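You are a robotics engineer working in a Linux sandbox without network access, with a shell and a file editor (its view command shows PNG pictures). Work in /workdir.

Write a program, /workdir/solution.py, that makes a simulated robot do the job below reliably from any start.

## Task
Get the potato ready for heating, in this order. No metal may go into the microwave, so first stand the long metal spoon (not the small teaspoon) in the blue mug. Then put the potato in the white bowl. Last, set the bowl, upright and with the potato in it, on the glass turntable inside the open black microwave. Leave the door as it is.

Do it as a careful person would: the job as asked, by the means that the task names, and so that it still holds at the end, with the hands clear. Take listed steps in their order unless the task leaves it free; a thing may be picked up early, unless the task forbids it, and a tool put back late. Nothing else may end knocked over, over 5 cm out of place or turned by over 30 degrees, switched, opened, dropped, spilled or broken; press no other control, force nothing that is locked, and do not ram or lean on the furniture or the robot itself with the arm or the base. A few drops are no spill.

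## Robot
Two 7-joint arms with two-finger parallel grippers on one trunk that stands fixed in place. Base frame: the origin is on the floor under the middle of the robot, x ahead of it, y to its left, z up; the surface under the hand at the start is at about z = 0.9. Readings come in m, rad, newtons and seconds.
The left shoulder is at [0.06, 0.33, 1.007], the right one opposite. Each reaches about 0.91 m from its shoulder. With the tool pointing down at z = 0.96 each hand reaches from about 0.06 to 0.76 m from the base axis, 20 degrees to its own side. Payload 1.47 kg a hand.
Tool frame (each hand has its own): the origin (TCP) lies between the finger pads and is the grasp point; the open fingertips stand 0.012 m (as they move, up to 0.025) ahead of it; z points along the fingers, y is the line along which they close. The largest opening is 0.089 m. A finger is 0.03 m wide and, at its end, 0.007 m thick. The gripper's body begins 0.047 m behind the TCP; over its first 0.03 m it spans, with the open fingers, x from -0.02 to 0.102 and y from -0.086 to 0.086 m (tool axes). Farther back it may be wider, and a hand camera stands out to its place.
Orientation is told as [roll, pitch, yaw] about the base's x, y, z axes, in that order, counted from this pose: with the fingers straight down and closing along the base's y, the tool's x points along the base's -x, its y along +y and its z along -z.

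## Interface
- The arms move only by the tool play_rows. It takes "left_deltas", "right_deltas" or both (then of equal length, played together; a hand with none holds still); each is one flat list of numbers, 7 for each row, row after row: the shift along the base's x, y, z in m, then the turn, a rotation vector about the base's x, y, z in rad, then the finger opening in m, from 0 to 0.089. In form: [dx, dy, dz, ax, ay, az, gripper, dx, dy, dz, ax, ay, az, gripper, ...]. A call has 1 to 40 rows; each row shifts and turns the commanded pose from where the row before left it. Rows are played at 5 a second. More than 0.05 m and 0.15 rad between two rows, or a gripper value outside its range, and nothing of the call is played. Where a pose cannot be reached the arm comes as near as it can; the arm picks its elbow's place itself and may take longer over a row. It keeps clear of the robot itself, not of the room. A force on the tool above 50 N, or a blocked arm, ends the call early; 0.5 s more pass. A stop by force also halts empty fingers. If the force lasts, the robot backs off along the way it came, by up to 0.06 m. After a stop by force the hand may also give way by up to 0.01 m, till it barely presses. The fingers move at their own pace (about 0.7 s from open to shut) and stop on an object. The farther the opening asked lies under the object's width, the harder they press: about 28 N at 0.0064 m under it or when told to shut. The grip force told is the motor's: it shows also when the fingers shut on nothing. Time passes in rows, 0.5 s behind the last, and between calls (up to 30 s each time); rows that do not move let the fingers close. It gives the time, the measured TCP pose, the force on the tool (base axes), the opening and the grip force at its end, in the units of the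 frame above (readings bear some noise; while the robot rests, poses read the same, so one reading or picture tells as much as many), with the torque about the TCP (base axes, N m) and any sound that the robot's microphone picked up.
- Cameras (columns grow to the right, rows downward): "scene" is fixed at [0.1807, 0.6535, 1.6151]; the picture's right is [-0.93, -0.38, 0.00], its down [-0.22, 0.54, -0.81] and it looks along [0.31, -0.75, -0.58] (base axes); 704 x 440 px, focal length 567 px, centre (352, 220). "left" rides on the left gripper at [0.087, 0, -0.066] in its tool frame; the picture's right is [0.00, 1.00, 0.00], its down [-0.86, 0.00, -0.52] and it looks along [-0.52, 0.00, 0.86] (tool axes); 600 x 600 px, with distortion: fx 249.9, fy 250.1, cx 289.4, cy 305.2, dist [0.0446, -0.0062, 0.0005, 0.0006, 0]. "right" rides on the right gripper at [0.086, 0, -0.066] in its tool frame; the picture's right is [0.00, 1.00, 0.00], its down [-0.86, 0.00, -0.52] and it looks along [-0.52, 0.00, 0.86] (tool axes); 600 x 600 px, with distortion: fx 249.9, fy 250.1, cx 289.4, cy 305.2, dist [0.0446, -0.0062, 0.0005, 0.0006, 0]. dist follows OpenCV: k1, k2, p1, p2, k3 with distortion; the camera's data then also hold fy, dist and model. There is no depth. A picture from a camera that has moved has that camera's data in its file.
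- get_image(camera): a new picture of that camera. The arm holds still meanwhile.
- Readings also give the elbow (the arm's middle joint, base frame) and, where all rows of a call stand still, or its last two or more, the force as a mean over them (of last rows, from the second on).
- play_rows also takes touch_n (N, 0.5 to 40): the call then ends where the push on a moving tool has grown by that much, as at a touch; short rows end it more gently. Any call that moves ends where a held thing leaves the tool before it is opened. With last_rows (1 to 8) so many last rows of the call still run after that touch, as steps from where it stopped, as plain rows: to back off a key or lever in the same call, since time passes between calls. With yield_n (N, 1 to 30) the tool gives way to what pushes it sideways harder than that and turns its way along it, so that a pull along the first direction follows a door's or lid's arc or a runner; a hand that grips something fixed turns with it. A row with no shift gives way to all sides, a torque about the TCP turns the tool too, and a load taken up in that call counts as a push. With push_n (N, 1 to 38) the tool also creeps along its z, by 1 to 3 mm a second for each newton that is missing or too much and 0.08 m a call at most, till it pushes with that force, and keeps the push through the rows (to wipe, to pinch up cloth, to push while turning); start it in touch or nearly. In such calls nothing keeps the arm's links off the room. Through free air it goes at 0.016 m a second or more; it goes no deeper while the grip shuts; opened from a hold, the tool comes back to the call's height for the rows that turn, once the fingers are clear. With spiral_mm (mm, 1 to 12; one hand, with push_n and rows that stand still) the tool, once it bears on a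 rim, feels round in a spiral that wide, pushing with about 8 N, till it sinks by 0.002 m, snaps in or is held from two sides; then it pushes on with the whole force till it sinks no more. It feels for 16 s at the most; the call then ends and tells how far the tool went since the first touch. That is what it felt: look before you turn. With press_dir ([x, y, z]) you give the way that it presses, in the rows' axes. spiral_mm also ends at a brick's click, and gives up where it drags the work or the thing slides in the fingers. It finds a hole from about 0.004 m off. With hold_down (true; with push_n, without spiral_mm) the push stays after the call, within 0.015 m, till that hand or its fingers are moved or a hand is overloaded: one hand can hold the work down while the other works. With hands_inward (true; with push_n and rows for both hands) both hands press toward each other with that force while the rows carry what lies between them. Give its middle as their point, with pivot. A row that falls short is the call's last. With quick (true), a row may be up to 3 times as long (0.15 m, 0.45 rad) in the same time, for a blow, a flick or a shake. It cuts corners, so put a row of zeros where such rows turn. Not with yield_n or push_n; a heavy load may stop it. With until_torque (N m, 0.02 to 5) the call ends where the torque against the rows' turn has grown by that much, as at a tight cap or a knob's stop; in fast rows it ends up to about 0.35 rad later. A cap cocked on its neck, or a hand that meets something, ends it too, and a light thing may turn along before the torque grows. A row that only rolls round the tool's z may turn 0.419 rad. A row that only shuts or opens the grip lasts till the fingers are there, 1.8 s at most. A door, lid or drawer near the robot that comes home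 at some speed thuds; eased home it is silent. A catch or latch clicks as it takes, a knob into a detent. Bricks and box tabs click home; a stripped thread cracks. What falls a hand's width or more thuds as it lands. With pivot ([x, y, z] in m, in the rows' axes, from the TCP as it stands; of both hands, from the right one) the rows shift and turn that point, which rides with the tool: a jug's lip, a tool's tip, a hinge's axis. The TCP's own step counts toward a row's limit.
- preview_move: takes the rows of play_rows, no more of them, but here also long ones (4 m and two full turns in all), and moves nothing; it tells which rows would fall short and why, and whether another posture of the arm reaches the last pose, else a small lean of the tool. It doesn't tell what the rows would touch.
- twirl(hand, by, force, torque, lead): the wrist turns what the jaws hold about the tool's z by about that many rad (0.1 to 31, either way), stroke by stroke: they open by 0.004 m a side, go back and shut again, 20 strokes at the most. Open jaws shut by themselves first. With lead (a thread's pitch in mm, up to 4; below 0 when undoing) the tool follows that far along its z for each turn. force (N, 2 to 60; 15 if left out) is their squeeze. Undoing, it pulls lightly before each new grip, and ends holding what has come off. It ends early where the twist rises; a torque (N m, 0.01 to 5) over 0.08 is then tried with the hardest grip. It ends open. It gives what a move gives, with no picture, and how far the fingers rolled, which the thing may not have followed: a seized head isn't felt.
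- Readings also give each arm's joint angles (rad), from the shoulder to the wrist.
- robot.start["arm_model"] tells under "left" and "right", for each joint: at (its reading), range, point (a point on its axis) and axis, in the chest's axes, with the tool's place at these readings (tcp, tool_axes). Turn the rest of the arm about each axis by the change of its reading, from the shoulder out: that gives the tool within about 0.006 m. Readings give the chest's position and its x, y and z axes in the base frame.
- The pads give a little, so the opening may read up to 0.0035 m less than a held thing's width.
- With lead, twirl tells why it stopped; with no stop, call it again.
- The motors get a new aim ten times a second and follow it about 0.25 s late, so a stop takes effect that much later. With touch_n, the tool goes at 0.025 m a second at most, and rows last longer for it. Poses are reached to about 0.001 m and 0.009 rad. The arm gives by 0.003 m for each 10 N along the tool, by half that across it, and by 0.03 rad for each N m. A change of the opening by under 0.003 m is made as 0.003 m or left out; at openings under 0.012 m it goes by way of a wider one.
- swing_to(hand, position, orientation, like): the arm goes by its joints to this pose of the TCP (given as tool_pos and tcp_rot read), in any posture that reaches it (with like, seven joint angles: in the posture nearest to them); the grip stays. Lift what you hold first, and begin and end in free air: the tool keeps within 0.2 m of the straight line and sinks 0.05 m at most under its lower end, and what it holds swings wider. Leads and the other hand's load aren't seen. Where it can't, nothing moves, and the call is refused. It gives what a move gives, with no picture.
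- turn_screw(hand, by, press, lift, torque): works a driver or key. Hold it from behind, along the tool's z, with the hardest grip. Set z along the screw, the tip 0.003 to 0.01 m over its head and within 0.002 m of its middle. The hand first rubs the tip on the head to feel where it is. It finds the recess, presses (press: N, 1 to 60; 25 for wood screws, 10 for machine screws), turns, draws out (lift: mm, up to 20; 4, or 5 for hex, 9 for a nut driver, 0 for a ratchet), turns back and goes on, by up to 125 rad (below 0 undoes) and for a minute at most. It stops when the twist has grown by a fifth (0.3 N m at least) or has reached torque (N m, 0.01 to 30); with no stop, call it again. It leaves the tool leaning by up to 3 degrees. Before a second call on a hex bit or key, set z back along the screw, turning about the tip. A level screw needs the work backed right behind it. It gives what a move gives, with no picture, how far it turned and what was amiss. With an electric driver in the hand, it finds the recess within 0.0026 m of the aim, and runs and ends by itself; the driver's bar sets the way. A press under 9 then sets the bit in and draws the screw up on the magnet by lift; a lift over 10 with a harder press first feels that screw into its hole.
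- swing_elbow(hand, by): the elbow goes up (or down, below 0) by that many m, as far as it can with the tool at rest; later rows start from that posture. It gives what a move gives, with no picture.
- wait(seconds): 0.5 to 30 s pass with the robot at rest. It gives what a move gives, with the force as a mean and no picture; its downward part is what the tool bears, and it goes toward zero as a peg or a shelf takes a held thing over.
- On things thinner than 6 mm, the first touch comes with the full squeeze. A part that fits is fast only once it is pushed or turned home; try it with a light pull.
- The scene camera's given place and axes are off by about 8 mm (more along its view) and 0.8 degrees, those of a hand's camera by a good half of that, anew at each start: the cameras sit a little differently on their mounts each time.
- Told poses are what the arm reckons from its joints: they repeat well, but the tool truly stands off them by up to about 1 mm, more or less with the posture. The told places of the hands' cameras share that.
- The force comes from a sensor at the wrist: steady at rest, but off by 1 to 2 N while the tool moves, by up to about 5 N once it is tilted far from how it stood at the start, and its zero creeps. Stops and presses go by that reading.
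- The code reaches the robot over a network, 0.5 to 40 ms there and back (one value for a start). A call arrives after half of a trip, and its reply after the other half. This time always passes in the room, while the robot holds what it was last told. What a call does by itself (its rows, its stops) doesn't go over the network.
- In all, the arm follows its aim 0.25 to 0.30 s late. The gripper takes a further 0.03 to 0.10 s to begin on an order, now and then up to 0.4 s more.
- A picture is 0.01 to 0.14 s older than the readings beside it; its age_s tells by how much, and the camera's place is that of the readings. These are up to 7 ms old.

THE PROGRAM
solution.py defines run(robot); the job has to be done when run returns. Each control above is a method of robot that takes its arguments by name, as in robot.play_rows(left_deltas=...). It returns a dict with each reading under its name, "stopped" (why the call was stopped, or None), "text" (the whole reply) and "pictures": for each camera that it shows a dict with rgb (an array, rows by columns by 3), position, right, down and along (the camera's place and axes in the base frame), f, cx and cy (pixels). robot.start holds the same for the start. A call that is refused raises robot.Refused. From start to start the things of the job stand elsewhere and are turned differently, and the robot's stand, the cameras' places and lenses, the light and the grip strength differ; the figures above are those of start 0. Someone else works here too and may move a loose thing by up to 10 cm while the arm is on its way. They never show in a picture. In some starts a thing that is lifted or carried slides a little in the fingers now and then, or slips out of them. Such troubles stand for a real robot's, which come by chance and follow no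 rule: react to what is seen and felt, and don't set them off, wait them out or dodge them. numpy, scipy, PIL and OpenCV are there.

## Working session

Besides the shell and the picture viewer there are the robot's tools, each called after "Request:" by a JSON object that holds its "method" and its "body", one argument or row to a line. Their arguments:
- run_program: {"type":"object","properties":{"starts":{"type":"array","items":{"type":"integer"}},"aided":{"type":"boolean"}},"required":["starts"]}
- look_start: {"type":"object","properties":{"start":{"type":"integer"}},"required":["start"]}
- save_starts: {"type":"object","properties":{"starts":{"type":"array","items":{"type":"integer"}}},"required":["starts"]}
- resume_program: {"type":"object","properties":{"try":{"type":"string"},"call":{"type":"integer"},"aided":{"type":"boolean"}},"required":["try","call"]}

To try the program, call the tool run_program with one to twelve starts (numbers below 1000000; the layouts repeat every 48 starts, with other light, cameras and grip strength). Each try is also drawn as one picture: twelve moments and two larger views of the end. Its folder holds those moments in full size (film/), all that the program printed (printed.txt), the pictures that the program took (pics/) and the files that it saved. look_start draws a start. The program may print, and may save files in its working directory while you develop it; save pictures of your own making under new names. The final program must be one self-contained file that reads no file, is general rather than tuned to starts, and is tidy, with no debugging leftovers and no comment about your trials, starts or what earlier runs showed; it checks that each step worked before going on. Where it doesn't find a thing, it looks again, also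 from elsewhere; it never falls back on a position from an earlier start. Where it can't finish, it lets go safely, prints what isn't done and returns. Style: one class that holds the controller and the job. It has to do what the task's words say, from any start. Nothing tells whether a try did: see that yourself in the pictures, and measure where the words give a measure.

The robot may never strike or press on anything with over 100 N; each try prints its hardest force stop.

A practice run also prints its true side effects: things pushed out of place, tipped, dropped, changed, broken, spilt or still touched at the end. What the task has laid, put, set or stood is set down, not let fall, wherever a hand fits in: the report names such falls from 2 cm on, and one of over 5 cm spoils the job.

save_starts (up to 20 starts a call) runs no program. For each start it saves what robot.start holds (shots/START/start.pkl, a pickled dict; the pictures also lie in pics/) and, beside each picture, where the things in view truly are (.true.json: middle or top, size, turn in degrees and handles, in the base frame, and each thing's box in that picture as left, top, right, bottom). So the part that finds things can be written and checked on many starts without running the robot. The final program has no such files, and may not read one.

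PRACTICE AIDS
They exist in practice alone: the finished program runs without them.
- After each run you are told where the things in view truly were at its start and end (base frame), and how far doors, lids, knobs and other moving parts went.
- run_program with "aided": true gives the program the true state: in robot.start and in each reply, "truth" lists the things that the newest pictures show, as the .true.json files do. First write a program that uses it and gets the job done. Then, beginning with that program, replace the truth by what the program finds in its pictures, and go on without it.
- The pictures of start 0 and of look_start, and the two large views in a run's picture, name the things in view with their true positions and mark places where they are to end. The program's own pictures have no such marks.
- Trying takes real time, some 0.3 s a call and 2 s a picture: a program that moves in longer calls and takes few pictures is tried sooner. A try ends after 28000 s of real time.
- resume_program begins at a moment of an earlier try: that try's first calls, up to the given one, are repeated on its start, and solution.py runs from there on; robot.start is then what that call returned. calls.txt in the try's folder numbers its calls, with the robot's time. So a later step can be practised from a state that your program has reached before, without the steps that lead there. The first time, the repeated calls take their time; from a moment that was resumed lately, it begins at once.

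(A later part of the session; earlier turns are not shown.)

```bash
cd /workdir; cat src/a_head.py src/b_see.py
```

```text
"""Stand the spoon in the mug, put the potato in the bowl, set the bowl in the microwave.

The right hand does the work; the left hand holds its camera over the counter. Each move is
tried first on a model of the arm and of what the cameras have found.
"""
import itertools
from types import SimpleNamespace as Record

import cv2
import numpy as np
from scipy import ndimage, optimize
from scipy.spatial.transform import Rotation

UP = np.array([0.0, 0.0, 1.0])
HAND_DOWN = np.diag([-1.0, 1.0, -1.0])
WIDE = 0.089
COUNTER = 0.9
ROUNDS = 14  # of looking and doing a step, at the most

# The things, in m. Profiles are (radius, height); the spoon's is (way from the tip, half width, height).
BOWL_RADIUS, BOWL_HEIGHT, BOWL_FLOOR = 0.075, 0.068, 0.009
BOWL_PROFILE = [(0.0325, 0), (0.0505, 0.0195), (0.0612, 0.031), (0.068, 0.043), (0.0725, 0.055), (0.0752, 0.0688)]
BOWL_WALL = np.array([(0, 0.005), (0.028, 0.005), (0.042, 0.015), (0.053, 0.025), (0.061, 0.037), (0.0665, 0.049),
                      (0.0725, 0.066)])
MUG_RADIUS, MUG_HEIGHT, MUG_FLOOR, MUG_HANDLE = 0.0394, 0.096, 0.008, 0.077
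POTATO_HALF = np.array([0.0455, 0.033, 0.0265])
SPOON_PROFILE = np.array([(0, 0, 0), (2, 7, 0), (7, 11.8, 0), (15, 15.9, 0.4), (25, 18.9, 0.6), (35, 19.8, 1), (44, 17.9, 1),
                          (51, 14.3, 1.3), (56, 8.9, 1.4), (60, 2.4, 3.4), (72, 2.1, 7), (85, 2.8, 6.5), (105, 3.4, 5.8),
                          (135, 5.2, -1.3), (165, 6.2, -3.3), (182, 6.6, -1.2), (187, 5.3, -0.3), (189, 0, 0)]) / 1000
SPOON_TIP, SPOON_END = np.array([-0.15, 0, 0]), np.array([0.039, 0, 0])  # from where it is gripped
SPOON_OPENING = 0.032  # of the fingers, as they come down on its handle

# Ways for the spoon to lean in the mug: to which side of the hand's heading, how far, and the drawback.
MUG_LEANS = [(0, 30, 0), (45, 22, 0.004), (-45, 22, 0.004), (90, 15, 0.007), (-90, 15, 0.007), (0, 6, 0.008), (180, 10, 0.01)]

# The hand at the bowl's rim: the fingers' pitch and outward lean, the TCP out from and above the bowl's foot,
# the opening, and the hand's heading in the microwave, where the low ceiling leaves little choice.
RIM_PITCH, RIM_FLARE, RIM_OUT, RIM_UP, RIM_OPENING, RIM_ENTRY = 60, 28, 0.0645, 0.051, 0.03, 60

# The bowl is carried so high over the counter, to a place so far before the turntable's middle.
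CARRY, PORCH = 0.025, -0.26
CENTRED = 0.012  # how far off the turntable's middle it may end

# How far a hand's camera may sit off its told place and axes.
MOUNT_DOUBT = np.array([0.005, 0.005, 0.005, 0.006, 0.006, 0.006])

# The microwave in its own frame: origin under the turntable's middle, x inward, y to the left.
OVEN_FRONT, OVEN_BACK, OVEN_SIDE = -0.144, 0.135, 0.155
OVEN_FLOOR, OVEN_CEILING, TURNTABLE = COUNTER + 0.0476, COUNTER + 0.2485, COUNTER + 0.065
TURNTABLE_RADIUS = 0.125
DOOR_HINGE, DOOR_LENGTH, DOOR_ANGLE = (-0.1555, 0.176), 0.378, 169.5

# Capsules round the right arm's links, all joints at zero, from the shoulder: joint, ends, radius.
LINKS = [(1, (0, 0.07, 0), (0, 0.07, 0.13), 0.056),
         (1, (0, 0.07, 0.13), (0, -0.005, 0.135), 0.056),
         (2, (0, 0, 0.19), (0.052, 0.025, 0.293), 0.055),
         (3, (0.052, -0.068, 0.293), (-0.025, -0.065, 0.37), 0.052),
         (3, (-0.025, -0.065, 0.37), (-0.025, 0.005, 0.38), 0.052),
         (4, (-0.025, 0, 0.44), (-0.025, -0.06, 0.55), 0.043),
         (4, (-0.025, -0.06, 0.55), (-0.025, -0.06, 0.636), 0.047),
         (5, (-0.025, 0.015, 0.636), (-0.101, 0, 0.636), 0.047),
         (6, (-0.101, 0, 0.65), (-0.101, 0, 0.69), 0.040)]


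class Setback(Exception):
    """A step has not worked."""


# ---------------------------------------------------------------- geometry

def norm(v):
    return np.linalg.norm(v, axis=-1)


def unit(v):
    v = np.asarray(v, float)
    return v / norm(v)[..., None]


def turn(axis, degrees):
    """The rotation matrix, or one for each of several angles."""
    return Rotation.from_rotvec(np.multiply.outer(np.radians(degrees), unit(axis))).as_matrix()


def level(degrees):
    """The horizontal unit vector with this heading."""
    return np.array([np.cos(np.radians(degrees)), np.sin(np.radians(degrees)), 0.0])


def heading_of(v):
    return float(np.degrees(np.arctan2(v[1], v[0])))


def at_height(point, z):
    return point * [1, 1, 0] + z * UP


def axes(z, x):
    """The rotation matrix with this z axis and its x axis nearest to x."""
    z = unit(z)
    x = unit(x - z * (z @ x))
    return np.column_stack([x, np.cross(z, x), z])


def hand_axes(heading, tilt=0.0, roll=0.0):
    """Fingers down, tilted toward the heading and rolled to its left; the camera is behind."""
    return turn(UP, heading) @ turn([0, -1, 0], tilt) @ turn([1, 0, 0], roll) @ HAND_DOWN


def heading_at(pose):
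    return heading_of(pose[1][:, 0])


def apart(first, second):
    """The distance between two places, seen from above."""
    return norm(first[..., :2] - second[..., :2])


def raised(pose, by):
    return pose[0] + by * UP, pose[1]


def drawn_back(pose, by):
    return pose[0] - by * pose[1][:, 2], pose[1]


def turn_between(first, second):
    return Rotation.from_matrix(second @ np.swapaxes(first, -1, -2)).as_rotvec()


def placed(points, pose):
    """Points given in the axes of a pose (place, rotation matrix), or of each of several, in the axes outside."""
    place, rotation = pose
    return points @ np.swapaxes(rotation, -1, -2) + (place if place.ndim == 1 else place[:, None])


def joined(outer, inner):
    """A pose that is given in the axes of another, in the axes outside."""
    return placed(inner[0], outer), outer[1] @ inner[1]


def inverse(pose):
    return -pose[0] @ pose[1], pose[1].T


def nudged(pose, twist):
    """The pose after a shift and a turn in its own axes."""
    return joined(pose, (twist[:3], cv2.Rodrigues(twist[3:])[0]))


def in_steps(poses, shift=0.012, angle=0.08):
    """Poses along the straight legs between the given ones, both ends included."""
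    steps = [poses[0]]
    for (p, r), (q, s) in zip(poses, poses[1:]):
        twist = turn_between(r, s)
        count = max(1, int(np.ceil(max(norm(q - p) / shift, norm(twist) / angle))))
        shares = np.arange(1, count + 1) / count
        turns = Rotation.from_rotvec(np.outer(shares, twist)).as_matrix()
        steps += [(p + share * (q - p), t @ r) for share, t in zip(shares, turns)]
    return steps


def ring(radius, count):
    angles = np.linspace(0, 2 * np.pi, count, endpoint=False)
    return radius * np.column_stack([np.cos(angles), np.sin(angles), np.zeros(count)])


def lathe(profile, count):
    return np.vstack([ring(radius, count) + height * UP for radius, height in profile])


def grid(*ranges):
    return np.array(list(itertools.product(*ranges)), float)


def finger_points(opening):
    """Points on the left finger, in tool axes: on its pad, and on the links behind."""
    crank = np.arcsin((opening / 2 - 0.009) / 0.055)
    tip, inner = 0.055 * np.cos(crank) - 0.030, opening / 2
    knuckle = [0.035 + 0.057 * np.sin(crank + 0.42), -0.091 + 0.057 * np.cos(crank + 0.42)]
    pad = np.vstack([grid([-0.016, 0, 0.016], [inner, inner + 0.007], tip - np.linspace(0, 0.038, 5)),
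                     grid([-0.01, 0.01], [inner + 0.014], tip - np.linspace(0.009, 0.04, 4))])
    links = [np.linspace([x * 0.014, inner + 0.014, tip - 0.04], [x * 0.008, *knuckle], 5) for x in (-1, 1)]
    return pad, np.vstack(links + [np.linspace([0, *knuckle], [0, 0.05, -0.085], 3)])


def hand_parts(opening):
    """The convex parts of a hand that its own camera sees."""
    pad, links = finger_points(opening)
    links = np.vstack([links, grid([0.016], [opening / 2], [-0.015]), grid([0.016], [0.01], [-0.05])])
    body = grid([0.029], [-0.035, 0.035], [-0.047]), grid([0.032], [-0.052, 0.052], [-0.055, -0.085])
    return [pad, links, pad * [1, -1, 1], links * [1, -1, 1], np.vstack(body)]


def hand_points(opening):
    """Points on the outside of the hand, in tool axes, at this opening."""
    finger = np.vstack(finger_points(opening))
    body = [grid([-0.02, 0, 0.026], np.linspace(-0.044, 0.044, 5), [-0.047])]
    circle = ring(1, 20)
    for share in np.linspace(0.05, 1, 8):
        x, y, _ = (np.sign(circle) * np.abs(circle) ** (0.35 + 0.3 * share)).T
        x = x * np.where(x > 0, min(0.028 + 0.014 * share, 0.037), 0.021 + 0.016 * share)
        body.append(np.column_stack([x, y * (0.051 - 0.006 * share ** 3), 0 * x - 0.047 - 0.093 * share]))
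    body += [ring(0.038, 14) - z * UP for z in np.linspace(0.155, 0.215, 5)]
    body.append(grid([-0.048], [-0.016, 0, 0.016], np.linspace(-0.12, -0.08, 5)))
    body.append(grid([-0.01, 0.01], [-0.053], [-0.172, -0.15]))
    camera = grid([-0.0135, 0, 0.0135], [-0.014, 0, 0.014], [-0.024, -0.012, 0]) @ axes(
        [-0.517, 0, 0.856], np.array([1.0, 0, 0])).T + [0.087, 0, -0.066]
    strut = np.linspace([0.037, 0, -0.118], [0.087, 0, -0.085], 5)
    return np.vstack([finger, finger * [1, -1, 1], *body, camera, strut])


# ---------------------------------------------------------------- solids, as distance functions

def box(origin, heading, low, high):
    frame, middle, half = turn(UP, heading), np.add(high, low) / 2, np.subtract(high, low) / 2

    def distance(points):
        outside = np.abs((points - origin) @ frame - middle) - half
        return norm(np.maximum(outside, 0)) + np.minimum(outside.max(-1), 0)
    return distance


def cylinder(centre, radius, top):
    def distance(points):
        side, above = norm(points[..., :2] - centre[:2]) - radius, points[..., 2] - top
        return np.hypot(np.maximum(side, 0), np.maximum(above, 0)) + np.minimum(np.maximum(side, above), 0)
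    return distance


def capsule(first, second, radius):
    def distance(points):
        share = np.clip((points - first) @ (second - first) / norm(second - first) ** 2, 0, 1)
        return norm(points - first - share[..., None] * (second - first)) - radius
    return distance


def balls(centres, radii):
    def distance(points):
        squares = (points ** 2).sum(-1)[..., None] - 2 * points @ centres.T + (centres ** 2).sum(-1)
        return (np.sqrt(np.maximum(squares, 0)) - radii).min(-1)
    return distance


def bowl_shell(foot):
    pieces = [capsule(a, b, 0.0025) for a, b in zip(BOWL_WALL, BOWL_WALL[1:])]

    def distance(points):
        section = np.stack([norm(points[..., :2] - foot[:2]), points[..., 2] - foot[2]], -1)
        return np.min([piece(section) for piece in pieces], axis=0)
    return distance



# ---------------------------------------------------------------- how the things look

def opening_points(margin, count):
    """Points round the microwave's opening, this far outside it."""
    corners = [(OVEN_FRONT, y * (OVEN_SIDE + margin), z) for y, z in (
        (-1, OVEN_FLOOR - margin), (1, OVEN_FLOOR - margin), (1, OVEN_CEILING + margin), (-1, OVEN_CEILING + margin))]
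    return np.vstack([np.linspace(a, b, count, endpoint=False) for a, b in zip(corners, corners[1:] + corners[:1])])


def spoon_points(rows):
    """The edge of the spoon, as far as so many rows of its profile go."""
    side = SPOON_PROFILE[:rows] + SPOON_TIP
    return np.vstack([side[:0:-1] * [1, -1, 1], side])


def potato_points():
    ball = lathe([(np.cos(angle), np.sin(angle)) for angle in np.linspace(-1.4, 1.4, 11)], 24)
    return POTATO_HALF * ball / ((np.abs(ball) ** 2.25).sum(1, keepdims=True)) ** (1 / 2.25)


def shape_of(points, play, slack, needed, convex=True, colour=None, sides=None, sign=None):
    """What a thing is known by.

    points: a cloud whose hull is its outline or, if it is not convex, that outline;
    play: how far a fit may shift and turn it, in its own axes;
    slack: how far its edges may lie off the outline;
    needed: the share of the outline that has to lie on edges;
    colour: what it has more of than the things round it;
    sides: pairs of points, the first on it and the second off it;
    sign: a colour, and points on it that have to show so much of that.
    """
    return Record(points=points, play=np.array(play), slack=slack, needed=needed, convex=convex, colour=colour, sides=sides, sign=sign)


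SHAPES = {
    "oven": shape_of(opening_points(0, 1), (0.02, 0.02, 0.01, 0.01, 0.002, 0.1), 0.002, 0.66, colour="light",
                     sides=(opening_points(-0.011, 10), opening_points(0.011, 10))),
    "bowl": shape_of(lathe(BOWL_PROFILE, 48), (0.02, 0.02, 0, 0, 0, 0), 0.0015, 0.62, colour="white",
                     sides=(ring(0.067, 32) + BOWL_HEIGHT * UP, ring(0.084, 32) + BOWL_HEIGHT * UP)),
    "held bowl": shape_of(lathe(BOWL_PROFILE, 72), (0.01, 0.01, 0.01, 0.15, 0.15, 0), 0.0008, 0.6),
    "rim": shape_of(ring(0.0745, 48) + BOWL_HEIGHT * UP, (0.02, 0.02, 0.002, 0.03, 0.03, 0), 0.0015, 0.55),
    "mug": shape_of(lathe([(0.0375, 0.003), (MUG_RADIUS, MUG_HEIGHT)], 36), (0.02, 0.02, 0, 0, 0, 0), 0.0015, 0.56,
                    sides=(ring(0.034, 24) + MUG_HEIGHT * UP, ring(0.047, 24) + MUG_HEIGHT * UP),
                    sign=("blue", lathe([(0.039, 0.02), (0.039, 0.07), (0.055, 0.07)], 32), 0.02)),
    "potato": shape_of(potato_points(), (0.02, 0.02, 0, 0, 0, 0.5), 0.004, 0.66, colour="yellow",
                       sides=(ring(0.7, 20) * POTATO_HALF, ring(1.35, 20) * POTATO_HALF),
                       sign=("yellow", lathe([(0.01, 0.015), (0.02, 0.01)], 12), 0.25)),
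    "spoon": shape_of(spoon_points(18), (0.006, 0.006, 0.002, 0.1, 0.03, 0.06), 0.0012, 0.45, convex=False),
    "held spoon": shape_of(spoon_points(11), (0.008, 0.002, 0.008, 0.08, 0.1, 0.03), 0.0006, 0.36, convex=False),
}


# ---------------------------------------------------------------- pictures

def view_of(picture, mount, hidden):
    """A hand camera's picture freed of distortion, with maps of its colours, of its edges and of what is not hidden."""
    focal, centre = np.array([picture["f"], picture["fy"]]), np.array([picture["cx"], picture["cy"]])
    lens = np.vstack([np.column_stack([np.diag(focal), centre]), UP])
    maps = cv2.initUndistortRectifyMap(lens, np.array(picture["dist"]), None, lens, picture["rgb"].shape[1::-1], cv2.CV_32FC1)
    rgb = cv2.remap(picture["rgb"].astype(np.float32), *maps, cv2.INTER_LINEAR, borderMode=cv2.BORDER_REPLICATE)
    rgb = cv2.GaussianBlur(rgb, (0, 0), 0.6)
    frame = Rotation.from_matrix(np.column_stack([picture[name] for name in ("right", "down", "along")])).as_matrix()
    view = Record(rgb=rgb, colours=colours_of(rgb), grain=grain_of(rgb), focal=focal, centre=centre, mount=mount,
                  pose=(np.array(picture["position"]), frame), blocks=[])
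    clear = cv2.remap(np.ones(rgb.shape[:2], np.uint8), *maps, cv2.INTER_NEAREST)
    for part in hidden:
        cv2.fillConvexPoly(clear, cv2.convexHull(np.clip(project(view, part), -3000, 3000).astype(np.int32)), 0)
    view.clear = cv2.erode(clear, np.ones((9, 9)), borderValue=0)
    return view


def colours_of(rgb):
    logs = np.log(cv2.GaussianBlur(rgb, (0, 0), 1.0) + 8)
    light = logs.mean(-1)
    tint = logs - light[..., None]
    cast = np.median(tint, axis=(0, 1)) * np.clip((5.6 - light[..., None]) / 0.45, 0, 1)  # highlights lose the cast
    red, green, blue = np.moveaxis(tint - cast, -1, 0)
    yellow = np.clip((np.minimum((red + green) / 2, red) - blue - 0.1) / 0.25, 0, 1)
    blue = np.clip((blue - red - 0.15) / 0.5, 0, 1)
    return {"light": light, "blue": blue, "yellow": yellow, "white": light - blue - 0.5 * yellow}


def grain_of(rgb):
    """At each pixel the direction across its edge, as a vector of twice the angle; clear edges have length 1."""
    across, down = (cv2.Sobel(np.sqrt(rgb + 20), cv2.CV_32F, *order) / 8 for order in ((1, 0), (0, 1)))
    grain = np.dstack([(across ** 2 - down ** 2).sum(-1), 2 * (across * down).sum(-1)])
    return grain / ((across ** 2 + down ** 2).sum(-1)[..., None] + 0.05)


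def doubled(directions):
    across, down = np.moveaxis(directions, -1, 0)
    return np.stack([across ** 2 - down ** 2, 2 * across * down], -1)


def eye(view):
    """The camera's pose, with the error of its mount allowed for."""
    return nudged(view.pose, view.mount)


def project(view, points):
    local = placed(points, inverse(eye(view)))
    return local[..., :2] / np.maximum(local[..., 2:], 0.002) * view.focal + view.centre


def pixels_for(view, length, place):
    """How many pixels this length takes up at this place."""
    return length * view.focal[0] / max(placed(place, inverse(eye(view)))[2], 0.08)


def sample(image, pixels):
    flat = np.clip(pixels, -1000, 2000).astype(np.float32).reshape(-1, pixels.shape[-2], 2)
    return cv2.remap(image, flat, None, cv2.INTER_LINEAR).reshape(pixels.shape[:-1] + image.shape[2:])


def blank_out(view, loop, width):
    """Make the view blind to the edges along this loop of points."""
    band = np.zeros(view.clear.shape, np.uint8)
    cv2.polylines(band, [np.clip(project(view, loop), -3000, 3000).round().astype(np.int32)], True, 1,
                  int(2 + pixels_for(view, width, loop.mean(0))))
    view.grain[band > 0] = 0


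def in_sight(view, points, name):
    """Which of these points of the named thing the camera sees."""
    seen = sample(view.clear, project(view, points)) > 0
    rays = points + np.linspace(0.03, 0.85, 30)[:, None, None] * (eye(view)[0] - points)
    for other, solid in view.blocks:
        if other != name:
            seen &= solid(rays).min(0) > 0
    return seen


# ---------------------------------------------------------------- finding a shape in pictures

def likeness(view, shape, poses):
    """How well the shape matches the picture at each of many poses, roughly."""
    if shape.sides is None:
        stations = np.linspace(0, len(shape.points) - 1, 40)
        path = np.column_stack([np.interp(stations, np.arange(len(shape.points)), values) for values in shape.points.T])
        ends = project(view, placed(path, poses))
        middles, legs = (ends[:, 1:] + ends[:, :-1]) / 2, np.diff(ends, axis=1)
        grain = sample(cv2.GaussianBlur(view.grain, (0, 0), max(1, pixels_for(view, 0.001, poses[0].mean(0)))), middles)
        match = -(grain * doubled(unit(legs + 1e-9))).sum(-1) * sample(view.clear, middles)
        weights = np.sqrt(norm(np.diff(path, axis=0)))
        return match @ weights / weights.sum()
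    inner, outer = (project(view, placed(side, poses)) for side in shape.sides)
    shade = view.colours[shape.colour or "light"]
    match = np.clip(sample(shade, inner) - sample(shade, outer), -0.6, 0.6) * sample(view.clear, inner) * sample(view.clear, outer)
    return match.mean(1)


def signs(view, shape, poses):
    """How fully the thing's telling colour shows at a pose, or at each of many: from 0 to 1."""
    if shape.sign is None:
        return 1.0
    colour, points, needed = shape.sign
    return np.minimum(sample(view.colours[colour] * view.clear, project(view, placed(points, poses))).mean(-1) / needed, 1)


def outline(view, shape, pose, count=64):
    """Evenly spread places on the outline of a shape, as points in its own axes, and their outward normals in the picture."""
    cloud = placed(shape.points, pose)
    pixels, rays = project(view, cloud), unit(cloud - eye(view)[0])
    first = cv2.convexHull(pixels.astype(np.float32), returnPoints=False).ravel() if shape.convex else np.arange(len(cloud))
    second = np.roll(first, -1)
    area = np.sum(pixels[first, 0] * pixels[second, 1] - pixels[first, 1] * pixels[second, 0])
    way = np.append(0, np.cumsum(norm(rays[second] - rays[first]) + 1e-9))
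    legs, shares = np.divmod(np.interp((np.arange(count) + 0.5) / count * way[-1], way, np.arange(len(way))), 1)
    first, second = first[legs.astype(int)], second[legs.astype(int)]
    points = shape.points[first] + shares[:, None] * (shape.points[second] - shape.points[first])
    return points, unit(pixels[second] - pixels[first] + 1e-9)[:, ::-1] * [1, -1] * (1 if area > 0 else -1)


def edges(view, name, pose, reach):
    """The likeliest edge within reach of each place on a thing's outline, and how clear it is (0 to 1)."""
    shape = SHAPES[name]
    points, normals = outline(view, shape, pose)
    pixels, seen = project(view, placed(points, pose)), in_sight(view, placed(points, pose), name)
    reach = np.clip(round(pixels_for(view, reach, placed(points.mean(0), pose))), 2, 20)
    offsets = np.arange(-reach - 3, reach + 3.1, 0.5)
    lines = pixels[:, None] + offsets[:, None] * normals[:, None]
    rgb = np.mean([sample(view.rgb, lines + side * normals[:, None, ::-1] * [1, -1]) for side in (-1, 0, 1)], axis=0)
    change = norm(rgb[:, 8:-4] - rgb[:, 4:-8]) / np.sqrt(rgb[:, 6:-6].mean(-1) + 20)
    facing = (unit(sample(view.grain, lines[:, 6:-6]) + 1e-9) * doubled(normals)[:, None]).sum(-1)
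    peaks = change * (change >= ndimage.maximum_filter1d(change, 3)) * np.clip(4 * facing - 2.5, 0, 1)
    if shape.colour:
        shade = sample(view.colours[shape.colour], lines)
        peaks *= np.clip((shade[:, :-12] - shade[:, 12:]) / 0.25, 0, 1)
    offsets = offsets[6:-6]
    best = np.argmax(np.sqrt(peaks) * np.exp(-0.5 * (offsets / reach) ** 2), axis=1)
    near = change ** 2 * (np.abs(offsets - offsets[best, None]) < 1.1) + 1e-9
    strength = peaks[np.arange(len(best)), best] ** 2
    return Record(view=view, points=points, normals=normals, seen=seen, reach=reach, weights=seen * strength / (strength + 0.7),
                  pixels=pixels + (near @ offsets / near.sum(1))[:, None] * normals)


def misses(found, pose):
    """By how many pixels the outline of a thing at this pose misses the edges found."""
    return ((project(found.view, placed(found.points, pose)) - found.pixels) * found.normals).sum(1)


def fitted(views, name, start):
    """Fit a shape to the edges near this pose. Tell how much of its outline is in sight, and what share of that lies on edges."""
    shape = SHAPES[name]
    play, steps = shape.play, np.zeros(6)
    for reach in (0.012, 0.006, 0.003, 0.003):
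        found = [edges(view, name, nudged(start, play * steps), reach) for view in views]
        for _ in range(3):
            trials = [nudged(start, play * (steps + step)) for step in np.vstack([np.zeros(6), 1e-3 * np.eye(6)])]
            errors = np.array([np.concatenate([misses(part, pose) for part in found]) for pose in trials])
            scales = np.concatenate([np.full(len(part.seen), part.reach / 3) for part in found])
            weights = np.concatenate([part.weights for part in found]) / (1 + (errors[0] / scales) ** 2)
            slopes = (errors[1:] - errors[0]) * 1e3
            steps -= np.linalg.solve(slopes * weights @ slopes.T + 6 * np.eye(6), slopes * weights @ errors[0] + 6 * steps)
    pose = nudged(start, play * steps)
    hits = [part.weights / (1 + (misses(part, pose) / max(1.2, pixels_for(part.view, shape.slack, pose[0]))) ** 4) for part in found]
    seen, matched = sum(part.seen.mean() for part in found), sum(part.mean() for part in hits)
    share = max(signs(view, shape, pose) for view in views) * matched / (seen + 0.05)
    return Record(pose=pose, edges=found, seen=seen, share=share)


def search(views, name, poses, count=5):
    """Fit the shape from the few most promising of many poses."""
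    shape, scores = SHAPES[name], []
    for first in range(0, len(poses[0]), 8000):
        part = poses[0][first:first + 8000], poses[1][first:first + 8000]
        scores.append(sum(likeness(view, shape, part) for view in views) * np.max([signs(view, shape, part) for view in views], axis=0))
    scores, corners, fits = np.concatenate(scores), placed(shape.points[[0, len(shape.points) // 2]], poses), []
    for _ in range(count):
        best = np.argmax(scores)
        if scores[best] > 0.03:
            fits.append(fitted(views, name, (poses[0][best], poses[1][best])))
        scores[norm(corners - corners[best]).max(1) < 0.015] = 0
    return fits


def floor_grid(xs, ys, step, z):
    return grid(np.arange(*xs, step), np.arange(*ys, step), [z])


def upright_poses(places, headings=(0,)):
    return np.repeat(places, len(headings), axis=0), turn(UP, np.tile(np.array(headings, float), len(places)))


def mug_handle(views, foot):
    """The heading of the mug's handle: that which best explains the blue beside the mug."""
    angles, poses = np.radians(np.arange(-60, 61, 15)), upright_poses(foot[None], range(0, 360, 4))
    loop = np.column_stack([0.045 + 0.027 * np.cos(angles), 0 * angles, 0.052 + 0.028 * np.sin(angles)])
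    scores = 0
    for view in views:
        beside = view.clear.copy()
        body = project(view, foot + SHAPES["mug"].points * [1.1, 1.1, 1])
        cv2.fillConvexPoly(beside, cv2.convexHull(np.clip(body, -3000, 3000).astype(np.int32)), 0)
        scores += sample(beside * (cv2.dilate(view.colours["blue"], np.ones((3, 3))) - 0.4), project(view, placed(loop, poses))).sum(1)
    return 4 * np.argmax(scores)


def spoon_at(tips, headings, slopes, rolls=0):
    """The poses of a spoon with its tip at these places and its handle rising toward these headings."""
    turns = turn(UP, headings) @ turn([0, -1, 0], slopes) @ turn([1, 0, 0], rolls)
    return tips - turns @ SPOON_TIP, turns


def spoon_in_bowl(foot):
    """The ways for the spoon to lie with its head in the bowl and its handle on the rim."""
    along, across, headings = grid(np.arange(-0.051, 0, 0.006), np.arange(-0.02, 0.021, 0.004), np.arange(0, 360, 2)).T
    heights = 0.008 + np.interp(np.hypot(along, across), *BOWL_WALL.T)
    slopes = np.degrees(np.arctan2(BOWL_HEIGHT + 0.002 - heights, np.sqrt(0.0735 ** 2 - across ** 2) - along))
    return spoon_at(foot + (turn(UP, headings) @ np.column_stack([along, across, heights])[..., None])[..., 0], headings, slopes)


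def spoon_in_mug(foot):
    """The ways for the spoon to lean in the mug."""
    across, headings, slopes, rolls = grid([-0.012, 0, 0.012], np.arange(0, 360, 2), range(52, 71, 3), range(0, 360, 60)).T
    along = 0.034 - (MUG_HEIGHT - MUG_FLOOR) / np.tan(np.radians(slopes))
    tips = np.column_stack([along, across, 0 * along + MUG_FLOOR])
    return spoon_at(foot + (turn(UP, headings) @ tips[..., None])[..., 0], headings, slopes, rolls)


def handle_likeness(view, mug, poses):
    """At each of many poses of the spoon: how much of its handle would show, and how much shows as a thin rod."""
    ways = np.append(np.linspace(0.075, 0.183, 16), [0.203, 0.21, 0.217])
    path = np.column_stack([ways, 0 * ways, np.interp(ways, *SPOON_PROFILE.T[::2])]) + SPOON_TIP
    middles = project(view, placed(path, poses))
    length, width = middles[:, 15] - middles[:, 0], 1.5 + pixels_for(view, 0.008, poses[0].mean(0))
    shade = np.sqrt(view.rgb + 20)
    own, left, right = (sample(shade, middles + side * width * unit(length)[:, None, ::-1] * [1, -1]) for side in (0, 1, -1))
    ridge = np.maximum(((own - left) * (own - right)).sum(-1), 0)
    clear = view.clear * (1 - view.colours["blue"])
    rim = project(view, mug + lathe([(MUG_RADIUS - 0.002, MUG_HEIGHT)], 36))
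    cv2.polylines(clear, [np.round(rim).astype(np.int32)], True, 0, int(width))
    shown = sample(clear, middles) * np.minimum(norm(length) / 50, 1)[:, None] / 16
    return shown[:, :16].sum(1), (shown * ridge / (ridge + 0.6)) @ np.where(ways < 0.19, 1, -1.5)


def slid_poses(tool, held):
    """The ways for a thing to have slid between the pads from this pose in the hand."""
    table = grid(np.arange(-0.012, 0.04, 0.003), np.arange(-0.003, 0.004, 0.0015), np.arange(-0.012, 0.025, 0.004), np.arange(-50, 21, 1.5))
    turns = turn([0, 1, 0], table[:, 3])
    shifts = (turns @ held[1] @ (table[:, :3] * [-1, 1, -1])[..., None])[..., 0]
    return joined(tool, (held[0] + shifts, turns @ held[1]))


def sagged_poses(tool, held):
    """The ways for the bowl to have sagged between the fingers from this pose in the hand."""
    grip, poses = inverse(held)[0], []
    for tilt, pivot, drop in grid([0, 7, 14, 21], [-8, 0, 8], [0, 0.007, 0.014]):
        sag = turn(np.cross(grip, UP), tilt) @ turn(at_height(grip, 0), pivot)
        poses.append(joined(joined(tool, held), (grip - sag @ grip - drop * UP, sag)))
    return poses


def potato_shows(view, foot):
    """Whether there is something much yellower in the bowl than its far wall, which a low camera sees above it."""
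    ahead = foot - eye(view)[0]
    ahead = foot, turn(UP, heading_of(ahead))
    warmth = np.log((view.rgb[..., 0] + 8) / (view.rgb[..., 2] + 8))
    inside, wall = (sample(warmth, project(view, placed(points, ahead))) for points in (
        grid(np.linspace(-0.01, 0.03, 5), np.linspace(-0.03, 0.03, 7), [0.055]), lathe([(0.07, 0.062)], 48)[np.arange(-8, 9)]))
    return np.percentile(inside, 70) - np.median(wall) > 0.3
```

```bash
cd /workdir; cat src/c_motion.py
```

```text
# ---------------------------------------------------------------- the controller and the job

class PotatoJob:
    def __init__(self, robot):
        self.robot = robot
        self.state = robot.start
        self.random = np.random.default_rng(0)
        self.arms = {hand: self.arm_at_zero(hand) for hand in ("left", "right")}
        self.opening = {"left": WIDE, "right": WIDE}
        self.mounts = {hand: np.zeros(6) for hand in self.arms}
        self.at = {}  # the poses of the things, as last seen
        self.handle = 0  # the heading of the mug's handle
        self.spoon_in = None  # "bowl", "mug" or "counter"
        self.bowl_left = False  # whether the bowl has been carried up to the microwave
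        self.held = None  # what the right hand holds
        self.sightings = []  # fits from which the cameras' mounts are worked out, until something is touched
        self.first_reach = self.reach_to_the_right()

    # ------------------------------------------------------------ arm model

    def arm_at_zero(self, hand):
        """The arm's joint axes, tool and link spheres with all joints at zero."""
        model = self.robot.start["arm_model"][hand]
        chest = np.array(self.robot.start["chest position"])
        arm = Record(points=np.array(model["point"]) + chest, axes=unit(model["axis"]),
                     tcp=np.array(model["tcp"]) + chest, limits=np.array(model["range"]),
                     tool=Rotation.from_matrix(np.array(model["tool_axes"]).T).as_matrix())
        zero = self.forward(arm, -np.array([model["at"]]))
        arm.points, arm.axes, arm.tcp, arm.tool = zero.points[0], zero.axes[0], zero.tcp[0], zero.tool[0]
        mirror = np.array([1, -1 if hand == "left" else 1, 1])
        arm.centres = arm.points[0] + mirror * np.vstack([np.linspace(a, b, 4) for _, a, b, _ in LINKS])
        arm.joint_of = np.repeat([link[0] for link in LINKS], 4)
        arm.radii = np.repeat([link[3] for link in LINKS], 4)
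        return arm

    @staticmethod
    def forward(arm, postures):
        """Forward kinematics for many postures at once."""
        count = len(postures)
        own = Rotation.from_rotvec((postures[:, :, None] * arm.axes).reshape(-1, 3)).as_matrix()
        own = own.reshape(count, 7, 3, 3)
        turns, shifts = np.empty((count, 7, 3, 3)), np.empty((count, 7, 3))
        total, shift = np.eye(3), np.zeros(3)
        for joint, point in enumerate(arm.points):
            shift = shift + total @ point
            total = total @ own[:, joint]
            shift = shift - total @ point
            turns[:, joint], shifts[:, joint] = total, shift
        return Record(turns=turns, shifts=shifts, tcp=total @ arm.tcp + shift, tool=total @ arm.tool,
                      points=np.einsum("njab,jb->nja", turns, arm.points) + shifts,
                      axes=np.einsum("njab,jb->nja", turns, arm.axes))

    @staticmethod
    def jacobian(chain):
        levers = np.cross(chain.axes, chain.tcp[:, None] - chain.points)
        return np.concatenate([levers, 0.3 * chain.axes], axis=2).transpose(0, 2, 1)

    def solve(self, hand, postures, pose, rounds):
        """Bring each posture to the pose by least joint motion, as the arm does; tell which got there."""
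        arm = self.arms[hand]
        for left in range(rounds, -1, -1):
            chain = self.forward(arm, postures)
            error = np.hstack([pose[0] - chain.tcp, 0.3 * turn_between(chain.tool, pose[1])])
            if not left or norm(error).max() < 2e-4:
                break
            jacobian = self.jacobian(chain)
            across = jacobian.transpose(0, 2, 1)
            step = (across @ np.linalg.solve(jacobian @ across + 1e-4 * np.eye(6), error[..., None]))[..., 0]
            step *= np.minimum(1, 0.35 / (np.abs(step).max(1, keepdims=True) + 1e-9))
            postures = np.clip(postures + step, *arm.limits.T)
        return postures, norm(error) < 0.001

    def postures_for(self, hand, pose):
        seeds = grid([-1.4, -0.7, 0, 0.7, 1.4], [0.2], [-1.2, -0.4, 0.4, 1.2], [1.7], [0], [1.4], [-2, 0, 2])
        postures, reached = self.solve(hand, np.vstack([self.joints(hand), seeds]), pose, 40)
        return postures[reached]

    def link_centres(self, hand, chain):
        arm = self.arms[hand]
        turns, shifts = chain.turns[:, arm.joint_of], chain.shifts[:, arm.joint_of]
        return np.einsum("nkab,kb->nka", turns, arm.centres) + shifts

    def reach_to_the_right(self):
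        arm = self.arms["right"]
        centres = self.link_centres("right", self.forward(arm, self.joints("right")[None]))[0]
        return (centres[:, 1] - arm.radii).min()

    # ------------------------------------------------------------ room model

    def in_oven(self, x, y, z=0.0):
        return placed(np.array([x, y, z]), self.at["oven"])

    def inward(self):
        return heading_at(self.at["oven"])

    def solids(self, hand, ignore=()):
        """What the arm has to keep clear of, but for the things named in ignore."""
        origin = np.zeros(3)
        other = "left" if hand == "right" else "right"
        chain = self.forward(self.arms[other], self.joints(other)[None])
        spots = np.array([[0, -0.05, -0.015], [0, 0.05, -0.015], [0, -0.045, -0.07], [0, 0.045, -0.07],
                          [0.075, 0, -0.08], [0, 0, -0.12]]) @ chain.tool[0].T + chain.tcp[0]
        found = {"post": cylinder(np.array([-0.1, 0.0]), 0.09, 2.0),
                 "other arm": balls(np.vstack([self.link_centres(other, chain)[0], spots]),
                                    np.append(self.arms[other].radii, [0.05] * len(spots)) + 0.015)}
        if "oven" not in self.at:
            found["unseen"] = box(origin, 0, (0.3, -2, 0), (2, 2, COUNTER + 0.255))
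            found["unseen far"] = box(origin, 0, (0.62, -2, 0), (2, 2, 3))
            found["wall"] = lambda points: points[..., 1] - min(self.first_reach - 0.008, -0.48)
        else:
            found.update(self.oven_solids())
        if self.spoon_in is None:
            found["unseen low"] = box(origin, 0, (0.17, -0.45, 0), (0.7, 0.3, COUNTER + 0.12))
        for name, pose in self.at.items():
            if name == "bowl":
                found[name] = bowl_shell(pose[0])
            elif name == "mug":
                found[name] = cylinder(pose[0], MUG_RADIUS, COUNTER + MUG_HEIGHT)
                found["mug handle"] = box(pose[0], self.handle, (0, -0.014, 0), (MUG_HANDLE, 0.014, 0.085))
            elif name == "potato":
                found[name] = capsule(*placed(grid([-0.0165, 0.0165], [0], [0]), pose), 0.031)
            elif name == "spoon":
                found[name] = capsule(placed(SPOON_TIP, pose), placed(SPOON_END, pose), 0.018 if self.spoon_in == "mug" else 0.008)
        return {name: solid for name, solid in found.items() if name not in ignore}

    def oven_solids(self):
        """The microwave with its door, the counter, and the side wall that its back corner stands at."""
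        place = (self.in_oven(0, 0), self.inward())
        top = COUNTER + 0.275
        corner = self.in_oven(0.14, -0.285)
        hinge = (self.in_oven(*DOOR_HINGE), self.inward() + DOOR_ANGLE)
        return {"counter": box(np.zeros(3), 0, (0.17, -2, 0), (2, 2, COUNTER)),
                "wall": lambda points: points[..., 1] - corner[1],
                "oven floor": box(*place, (OVEN_FRONT, -0.3, 0), (0.2, 0.18, OVEN_FLOOR)),
                "oven roof": box(*place, (OVEN_FRONT, -0.3, OVEN_CEILING - 0.005), (0.2, 0.18, top + 0.1)),
                "oven left": box(*place, (OVEN_FRONT, OVEN_SIDE - 0.004, 0), (0.2, 0.18, top)),
                "oven right": box(*place, (OVEN_FRONT, -0.3, 0), (0.2, -OVEN_SIDE, top)),
                "oven back": box(*place, (OVEN_BACK, -0.3, 0), (0.2, 0.18, top)),
                "panel": box(*place, (OVEN_FRONT - 0.039, -0.3, 0), (0, -0.18, top)),
                "corner": box(at_height(corner, 0), 0, (-0.43, 0, 0), (0, 0.1, COUNTER + 0.17)),
                "turntable": cylinder(place[0], TURNTABLE_RADIUS, TURNTABLE + 0.007),
                "door": box(*hinge, (0, -0.025, 0), (DOOR_LENGTH, 0.017, top)),
                "latch": box(*hinge, (DOOR_LENGTH - 0.035, 0, COUNTER + 0.05), (DOOR_LENGTH, 0.032, top - 0.04))}

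    @staticmethod
    def gaps(solids, points, radii=0.0):
        """For each set of points (second-last axis), the least distance to any of the solids."""
        low, high = points.min(-2), points.max(-2)
        middle, spread = (low + high) / 2, norm(high - low) / 2 + np.max(radii)
        least = np.full(len(points), 0.05)
        for solid in solids.values():
            near = solid(middle) - spread < least
            if near.any():
                least[near] = np.minimum(least[near], (solid(points[near]) - radii).min(-1))
        return least

    def outline(self, hand="right"):
        """Points on the hand and on what it holds, in tool axes."""
        points = hand_points(self.state[hand + "_opening"])
        return points if hand == "left" or self.held is None else np.vstack([points, placed(self.held.points, self.held.pose)])

    def tool_gap(self, points, poses, ignore=(), hand="right"):
        """The least room that these points, given in tool axes, have on the way through the poses."""
        steps = in_steps(poses)
        places, turns = np.array([p for p, _ in steps]), np.array([r for _, r in steps])
        return self.gaps(self.solids(hand, ignore), points @ turns.transpose(0, 2, 1) + places[:, None]).min()

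    def arm_gaps(self, hand, postures, solids, with_hand=False):
        """For each posture the least room of the links, against the solids, the arm itself and its stops."""
        arm = self.arms[hand]
        chain = self.forward(arm, postures)
        centres = self.link_centres(hand, chain)
        least = self.gaps(solids, centres, arm.radii)
        points = self.outline(hand) @ chain.tool.transpose(0, 2, 1) + chain.tcp[:, None]
        if with_hand:
            least = np.minimum(least, self.gaps(solids, points))
        inner, outer = arm.joint_of <= 2, np.flatnonzero(arm.joint_of >= 4)[4:]
        wrist = norm(centres[:, outer, None] - centres[:, None, inner]) - arm.radii[outer, None] - arm.radii[inner]
        lens = chain.tool @ [0.09, 0, -0.08] + chain.tcp
        own = norm(centres[:, arm.joint_of <= 4] - lens[:, None]) - arm.radii[arm.joint_of <= 4] - 0.025
        base = cylinder(arm.points[0], 0.065, arm.points[0][2] + 0.05)
        stops = np.minimum(postures - arm.limits[:, 0], arm.limits[:, 1] - postures).min(1)
        stretch = postures[:, 3] - 0.45
        return np.min([least, 0.07 * stops, 0.07 * stretch, wrist.min((1, 2)), own.min(1), base(points[:, ::6]).min(1),
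                       (base(centres[:, outer]) - arm.radii[outer]).min(1)], axis=0)

    def path_gaps(self, hand, postures, poses, ends=None):
        """For each starting posture, the links' least room on the way through the poses.

        It is -1 if the arm falls short, or arrives in none of the postures given as ends.
        """
        solids = self.solids(hand)
        least, alive = np.full(len(postures), 0.05), np.arange(len(postures))
        for pose in in_steps(poses, 0.025, 0.12):
            following, reached = self.solve(hand, postures, pose, 4)
            reached &= np.abs(following - postures).max(1) < 0.4
            room = np.where(reached, self.arm_gaps(hand, following, solids), -1)
            least[alive] = np.minimum(least[alive], room)
            postures, alive = following[room > 0], alive[room > 0]
            if not len(alive):
                return least
        if ends is not None:
            least[alive[~(norm(postures[:, None] - ends) < 0.2).any(1)]] = -1
        return least

    def best_posture(self, hand, poses, ends=None):
        """The posture at the first pose from which the arm follows the others best, with its merit; or None."""
        postures = self.postures_for(hand, poses[0])
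        room = self.path_gaps(hand, postures, poses, ends) if len(postures) else np.zeros(0)
        postures, room = postures[room > 0.01], room[room > 0.01]
        if not len(postures):
            return None
        merit = np.minimum(room, 0.025) - 0.001 * norm(postures - self.joints(hand)) - 0.002 * norm(postures[:, [0, 1, 2, 4]])
        return Record(joints=postures[np.argmax(merit)], merit=merit.max())

    def elbow_walks(self, hand, start, room):
        """Each row of postures that leads on from this one with the tool at rest and the links clear."""
        arm, solids = self.arms[hand], self.solids(hand)
        chain = self.forward(arm, start[None])
        walks = [[start]]
        for sign in (1, -1):
            walk, way = [start], None
            for _ in range(36):
                idle = np.linalg.svd(self.jacobian(self.forward(arm, walk[-1][None]))[0])[2][-1]
                way = idle * (sign if way is None else np.sign(idle @ way))
                following, reached = self.solve(hand, (walk[-1] + 0.15 * way)[None], (chain.tcp[0], chain.tool[0]), 4)
                if not reached[0] or self.arm_gaps(hand, following, solids)[0] < room:
                    break
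                walk = walk + [following[0]]
                walks.append(walk)
        return walks

    def postures_before(self, poses):
        """The right arm's postures at the first pose from which a turn of the elbow lets it follow the others."""
        postures, found = self.postures_for("right", poses[0]), np.zeros((0, 7))
        for posture in postures[self.path_gaps("right", postures, poses) > 0.01] if len(postures) else ():
            if not (norm(found - posture) < 0.2).any():
                found = np.vstack([found] + [walk[-1] for walk in self.elbow_walks("right", posture, 0.012)])
        return found

    # ------------------------------------------------------------ moving

    def joints(self, hand):
        return np.array(self.state[hand + "_joint angles"])

    def pose(self, hand="right"):
        turned = Rotation.from_euler("xyz", self.state[hand + "_tcp_rot"]).as_matrix()
        return np.array(self.state[hand + "_tool_pos"]), turned @ HAND_DOWN

    def joint_route(self, hand, goal):
        """Postures that lead to the goal through free air, or None."""
        solids, start = self.solids(hand), self.joints(hand)
        arm = self.arms[hand]
        needed = min(0.015, self.arm_gaps(hand, np.array([start, goal]), solids, True).min() - 0.002)

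        def free(first, second):
            line = np.linspace(first, second, int(np.abs(second - first).max() / 0.04) + 2)
            return all(self.arm_gaps(hand, part, solids, True).min() > needed for part in (line[::6], line))

        def higher(posture, by):
            chain = self.forward(arm, posture[None])
            return self.solve(hand, posture[None], (chain.tcp[0] + by * UP, chain.tool[0]), 12)[0][0]

        if free(start, goal):
            return [goal]
        ends = [(start, goal)] + [(higher(start, by), higher(goal, by)) for by in (0.06, 0.12, 0.2)]
        ends = [(a, b) for a, b in ends if free(start, a) and free(b, goal)]
        for spread in np.linspace(0, 0.8, 40):
            for first, last in ends:
                middle = np.clip((first + last) / 2 + self.random.normal(0, spread, 7), *(0.95 * arm.limits.T))
                if free(first, middle) and free(middle, last):
                    return [first, middle, last, goal]
        return None

    def travel(self, hand, route):
        """Go through these postures, the tool by rows and the elbow by swings with the tool at rest."""
        route = [self.joints(hand)] + list(route)
        line = np.vstack([np.linspace(a, b, int(np.abs(b - a).max() / 0.1) + 2)[1:] for a, b in zip(route, route[1:])])
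        chain = self.forward(self.arms[hand], line)
        posture, poses = route[0], []
        for index, goal in enumerate(line):
            poses.append((chain.tcp[index], chain.tool[index]))
            posture = self.solve(hand, posture[None], poses[-1], 4)[0][0]
            if self.astray(hand, posture, goal) > 1 or index == len(line) - 1:
                self.follow(poses, 0.24, hand)
                if self.astray(hand, self.joints(hand), goal) > 0.5:
                    self.set_elbow(hand, goal)
                posture, poses = self.joints(hand), []
                if self.astray(hand, posture, goal) > 1.5:
                    return False
        return True

    def astray(self, hand, posture, goal):
        """How far two postures differ; 1 is as much as a planned way has room for."""
        centres = self.link_centres(hand, self.forward(self.arms[hand], np.array([posture, goal])))
        return max(norm(centres[0] - centres[1]).max() / 0.018, np.abs(posture - goal).max() / 0.4)

    def set_elbow(self, hand, posture):
        try:
            self.take(self.robot.swing_to(hand=hand, position=self.state[hand + "_tool_pos"],
                                          orientation=self.state[hand + "_tcp_rot"], like=posture.tolist()))
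        except self.robot.Refused:
            pass

    def go_to(self, poses, hand="right", ends=None):
        """Bring the hand through free air to the first pose, in a posture that can follow the others."""
        if hand == "right":
            self.back_off()
        for _ in range(3):
            here, outline = self.pose(hand), self.outline(hand)
            needed = min(0.015, *(self.tool_gap(outline, [end], hand=hand) - 0.002 for end in (here, poses[0])))
            if self.tool_gap(outline, [here, poses[0]], hand=hand) > needed and self.room_for(poses, hand, ends) > 0.012:
                return self.follow(poses[:1], 0.12, hand)
            goal = self.best_posture(hand, poses, ends)
            route = None if goal is None else self.joint_route(hand, goal.joints)
            if route is None:
                return False
            if self.travel(hand, route) and self.room_for(poses, hand, ends) > 0.005:
                return True
        return False

    def back_off(self):
        """If the right hand is close to something, draw it away by the freest of a few straight ways; a load only rises."""
        (p, r), outline = self.pose(), self.outline()
        if "oven" in self.at and self.tool_gap(outline, [(p, r)]) < 0.005:
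            ways = [0.11 * UP] if self.held else 0.08 * unit([-r[:, 2], UP - r[:, 2], UP, -level(self.inward())])
            way = max(ways, key=lambda way: self.tool_gap(outline, [(p + 0.3 * way, r), (p + way, r)]))
            self.follow([(p + way, r)], touch_n=8)

    def free_the_elbow(self, poses):
        """Turn the right elbow, with the tool at rest, to where the arm follows the poses best; tell if it can."""
        walks = self.elbow_walks("right", self.joints("right"), 0.008)
        room = self.path_gaps("right", np.array([walk[-1] for walk in walks]), [self.pose()] + list(poses))
        best = np.argmax(np.minimum(room, 0.015) - 0.0002 * np.array([len(walk) for walk in walks]))
        for posture in walks[best][:0:-3][::-1]:
            self.set_elbow("right", posture)
        return self.room_for(poses) > 0.004

    def room_for(self, poses, hand="right", ends=None):
        return self.path_gaps(hand, self.joints(hand)[None], [self.pose(hand)] + list(poses), ends)[0]

    def take(self, reply, feeling=False):
        """Keep a move's readings. A stop is a setback, but for a touch that was felt for."""
        self.state = reply
        if self.held and ("left the tool" in (reply["stopped"] or "") or reply["right_opening"] < 0.0015):
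            name, self.held = self.held.name, None
            raise Setback(f"the {name} has slipped out of the fingers")
        if reply["stopped"] and not feeling:
            raise Setback(reply["stopped"])

    def play(self, hand, rows, **options):
        self.take(self.robot.play_rows(**{hand + "_deltas": np.ravel(rows).tolist()}, **options), "touch_n" in options)
        return not self.state["stopped"]

    def follow(self, poses, speed=0.12, hand="right", **options):
        """Move the hand along straight legs through the poses; tell whether no touch ended it."""
        steps = in_steps([self.pose(hand)] + list(poses), speed / 5, min(0.14, 1.2 * speed))
        rows = [[*(q - p), *turn_between(r, s), self.opening[hand]] for (p, r), (q, s) in zip(steps, steps[1:])]
        return all(self.play(hand, rows[first:first + 40], **options) for first in range(0, len(rows), 40))

    def set_fingers(self, opening, rows=1):
        """Bring the right fingers to this opening, over so many rows; give the opening that they reach."""
        values = np.linspace(min(self.state["right_opening"], WIDE), opening, rows + 1)[1:]
        self.opening["right"] = opening
        self.play("right", [[0] * 6 + [max(0.0, value)] for value in [*values, opening, opening]])
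        return self.state["right_opening"]
```

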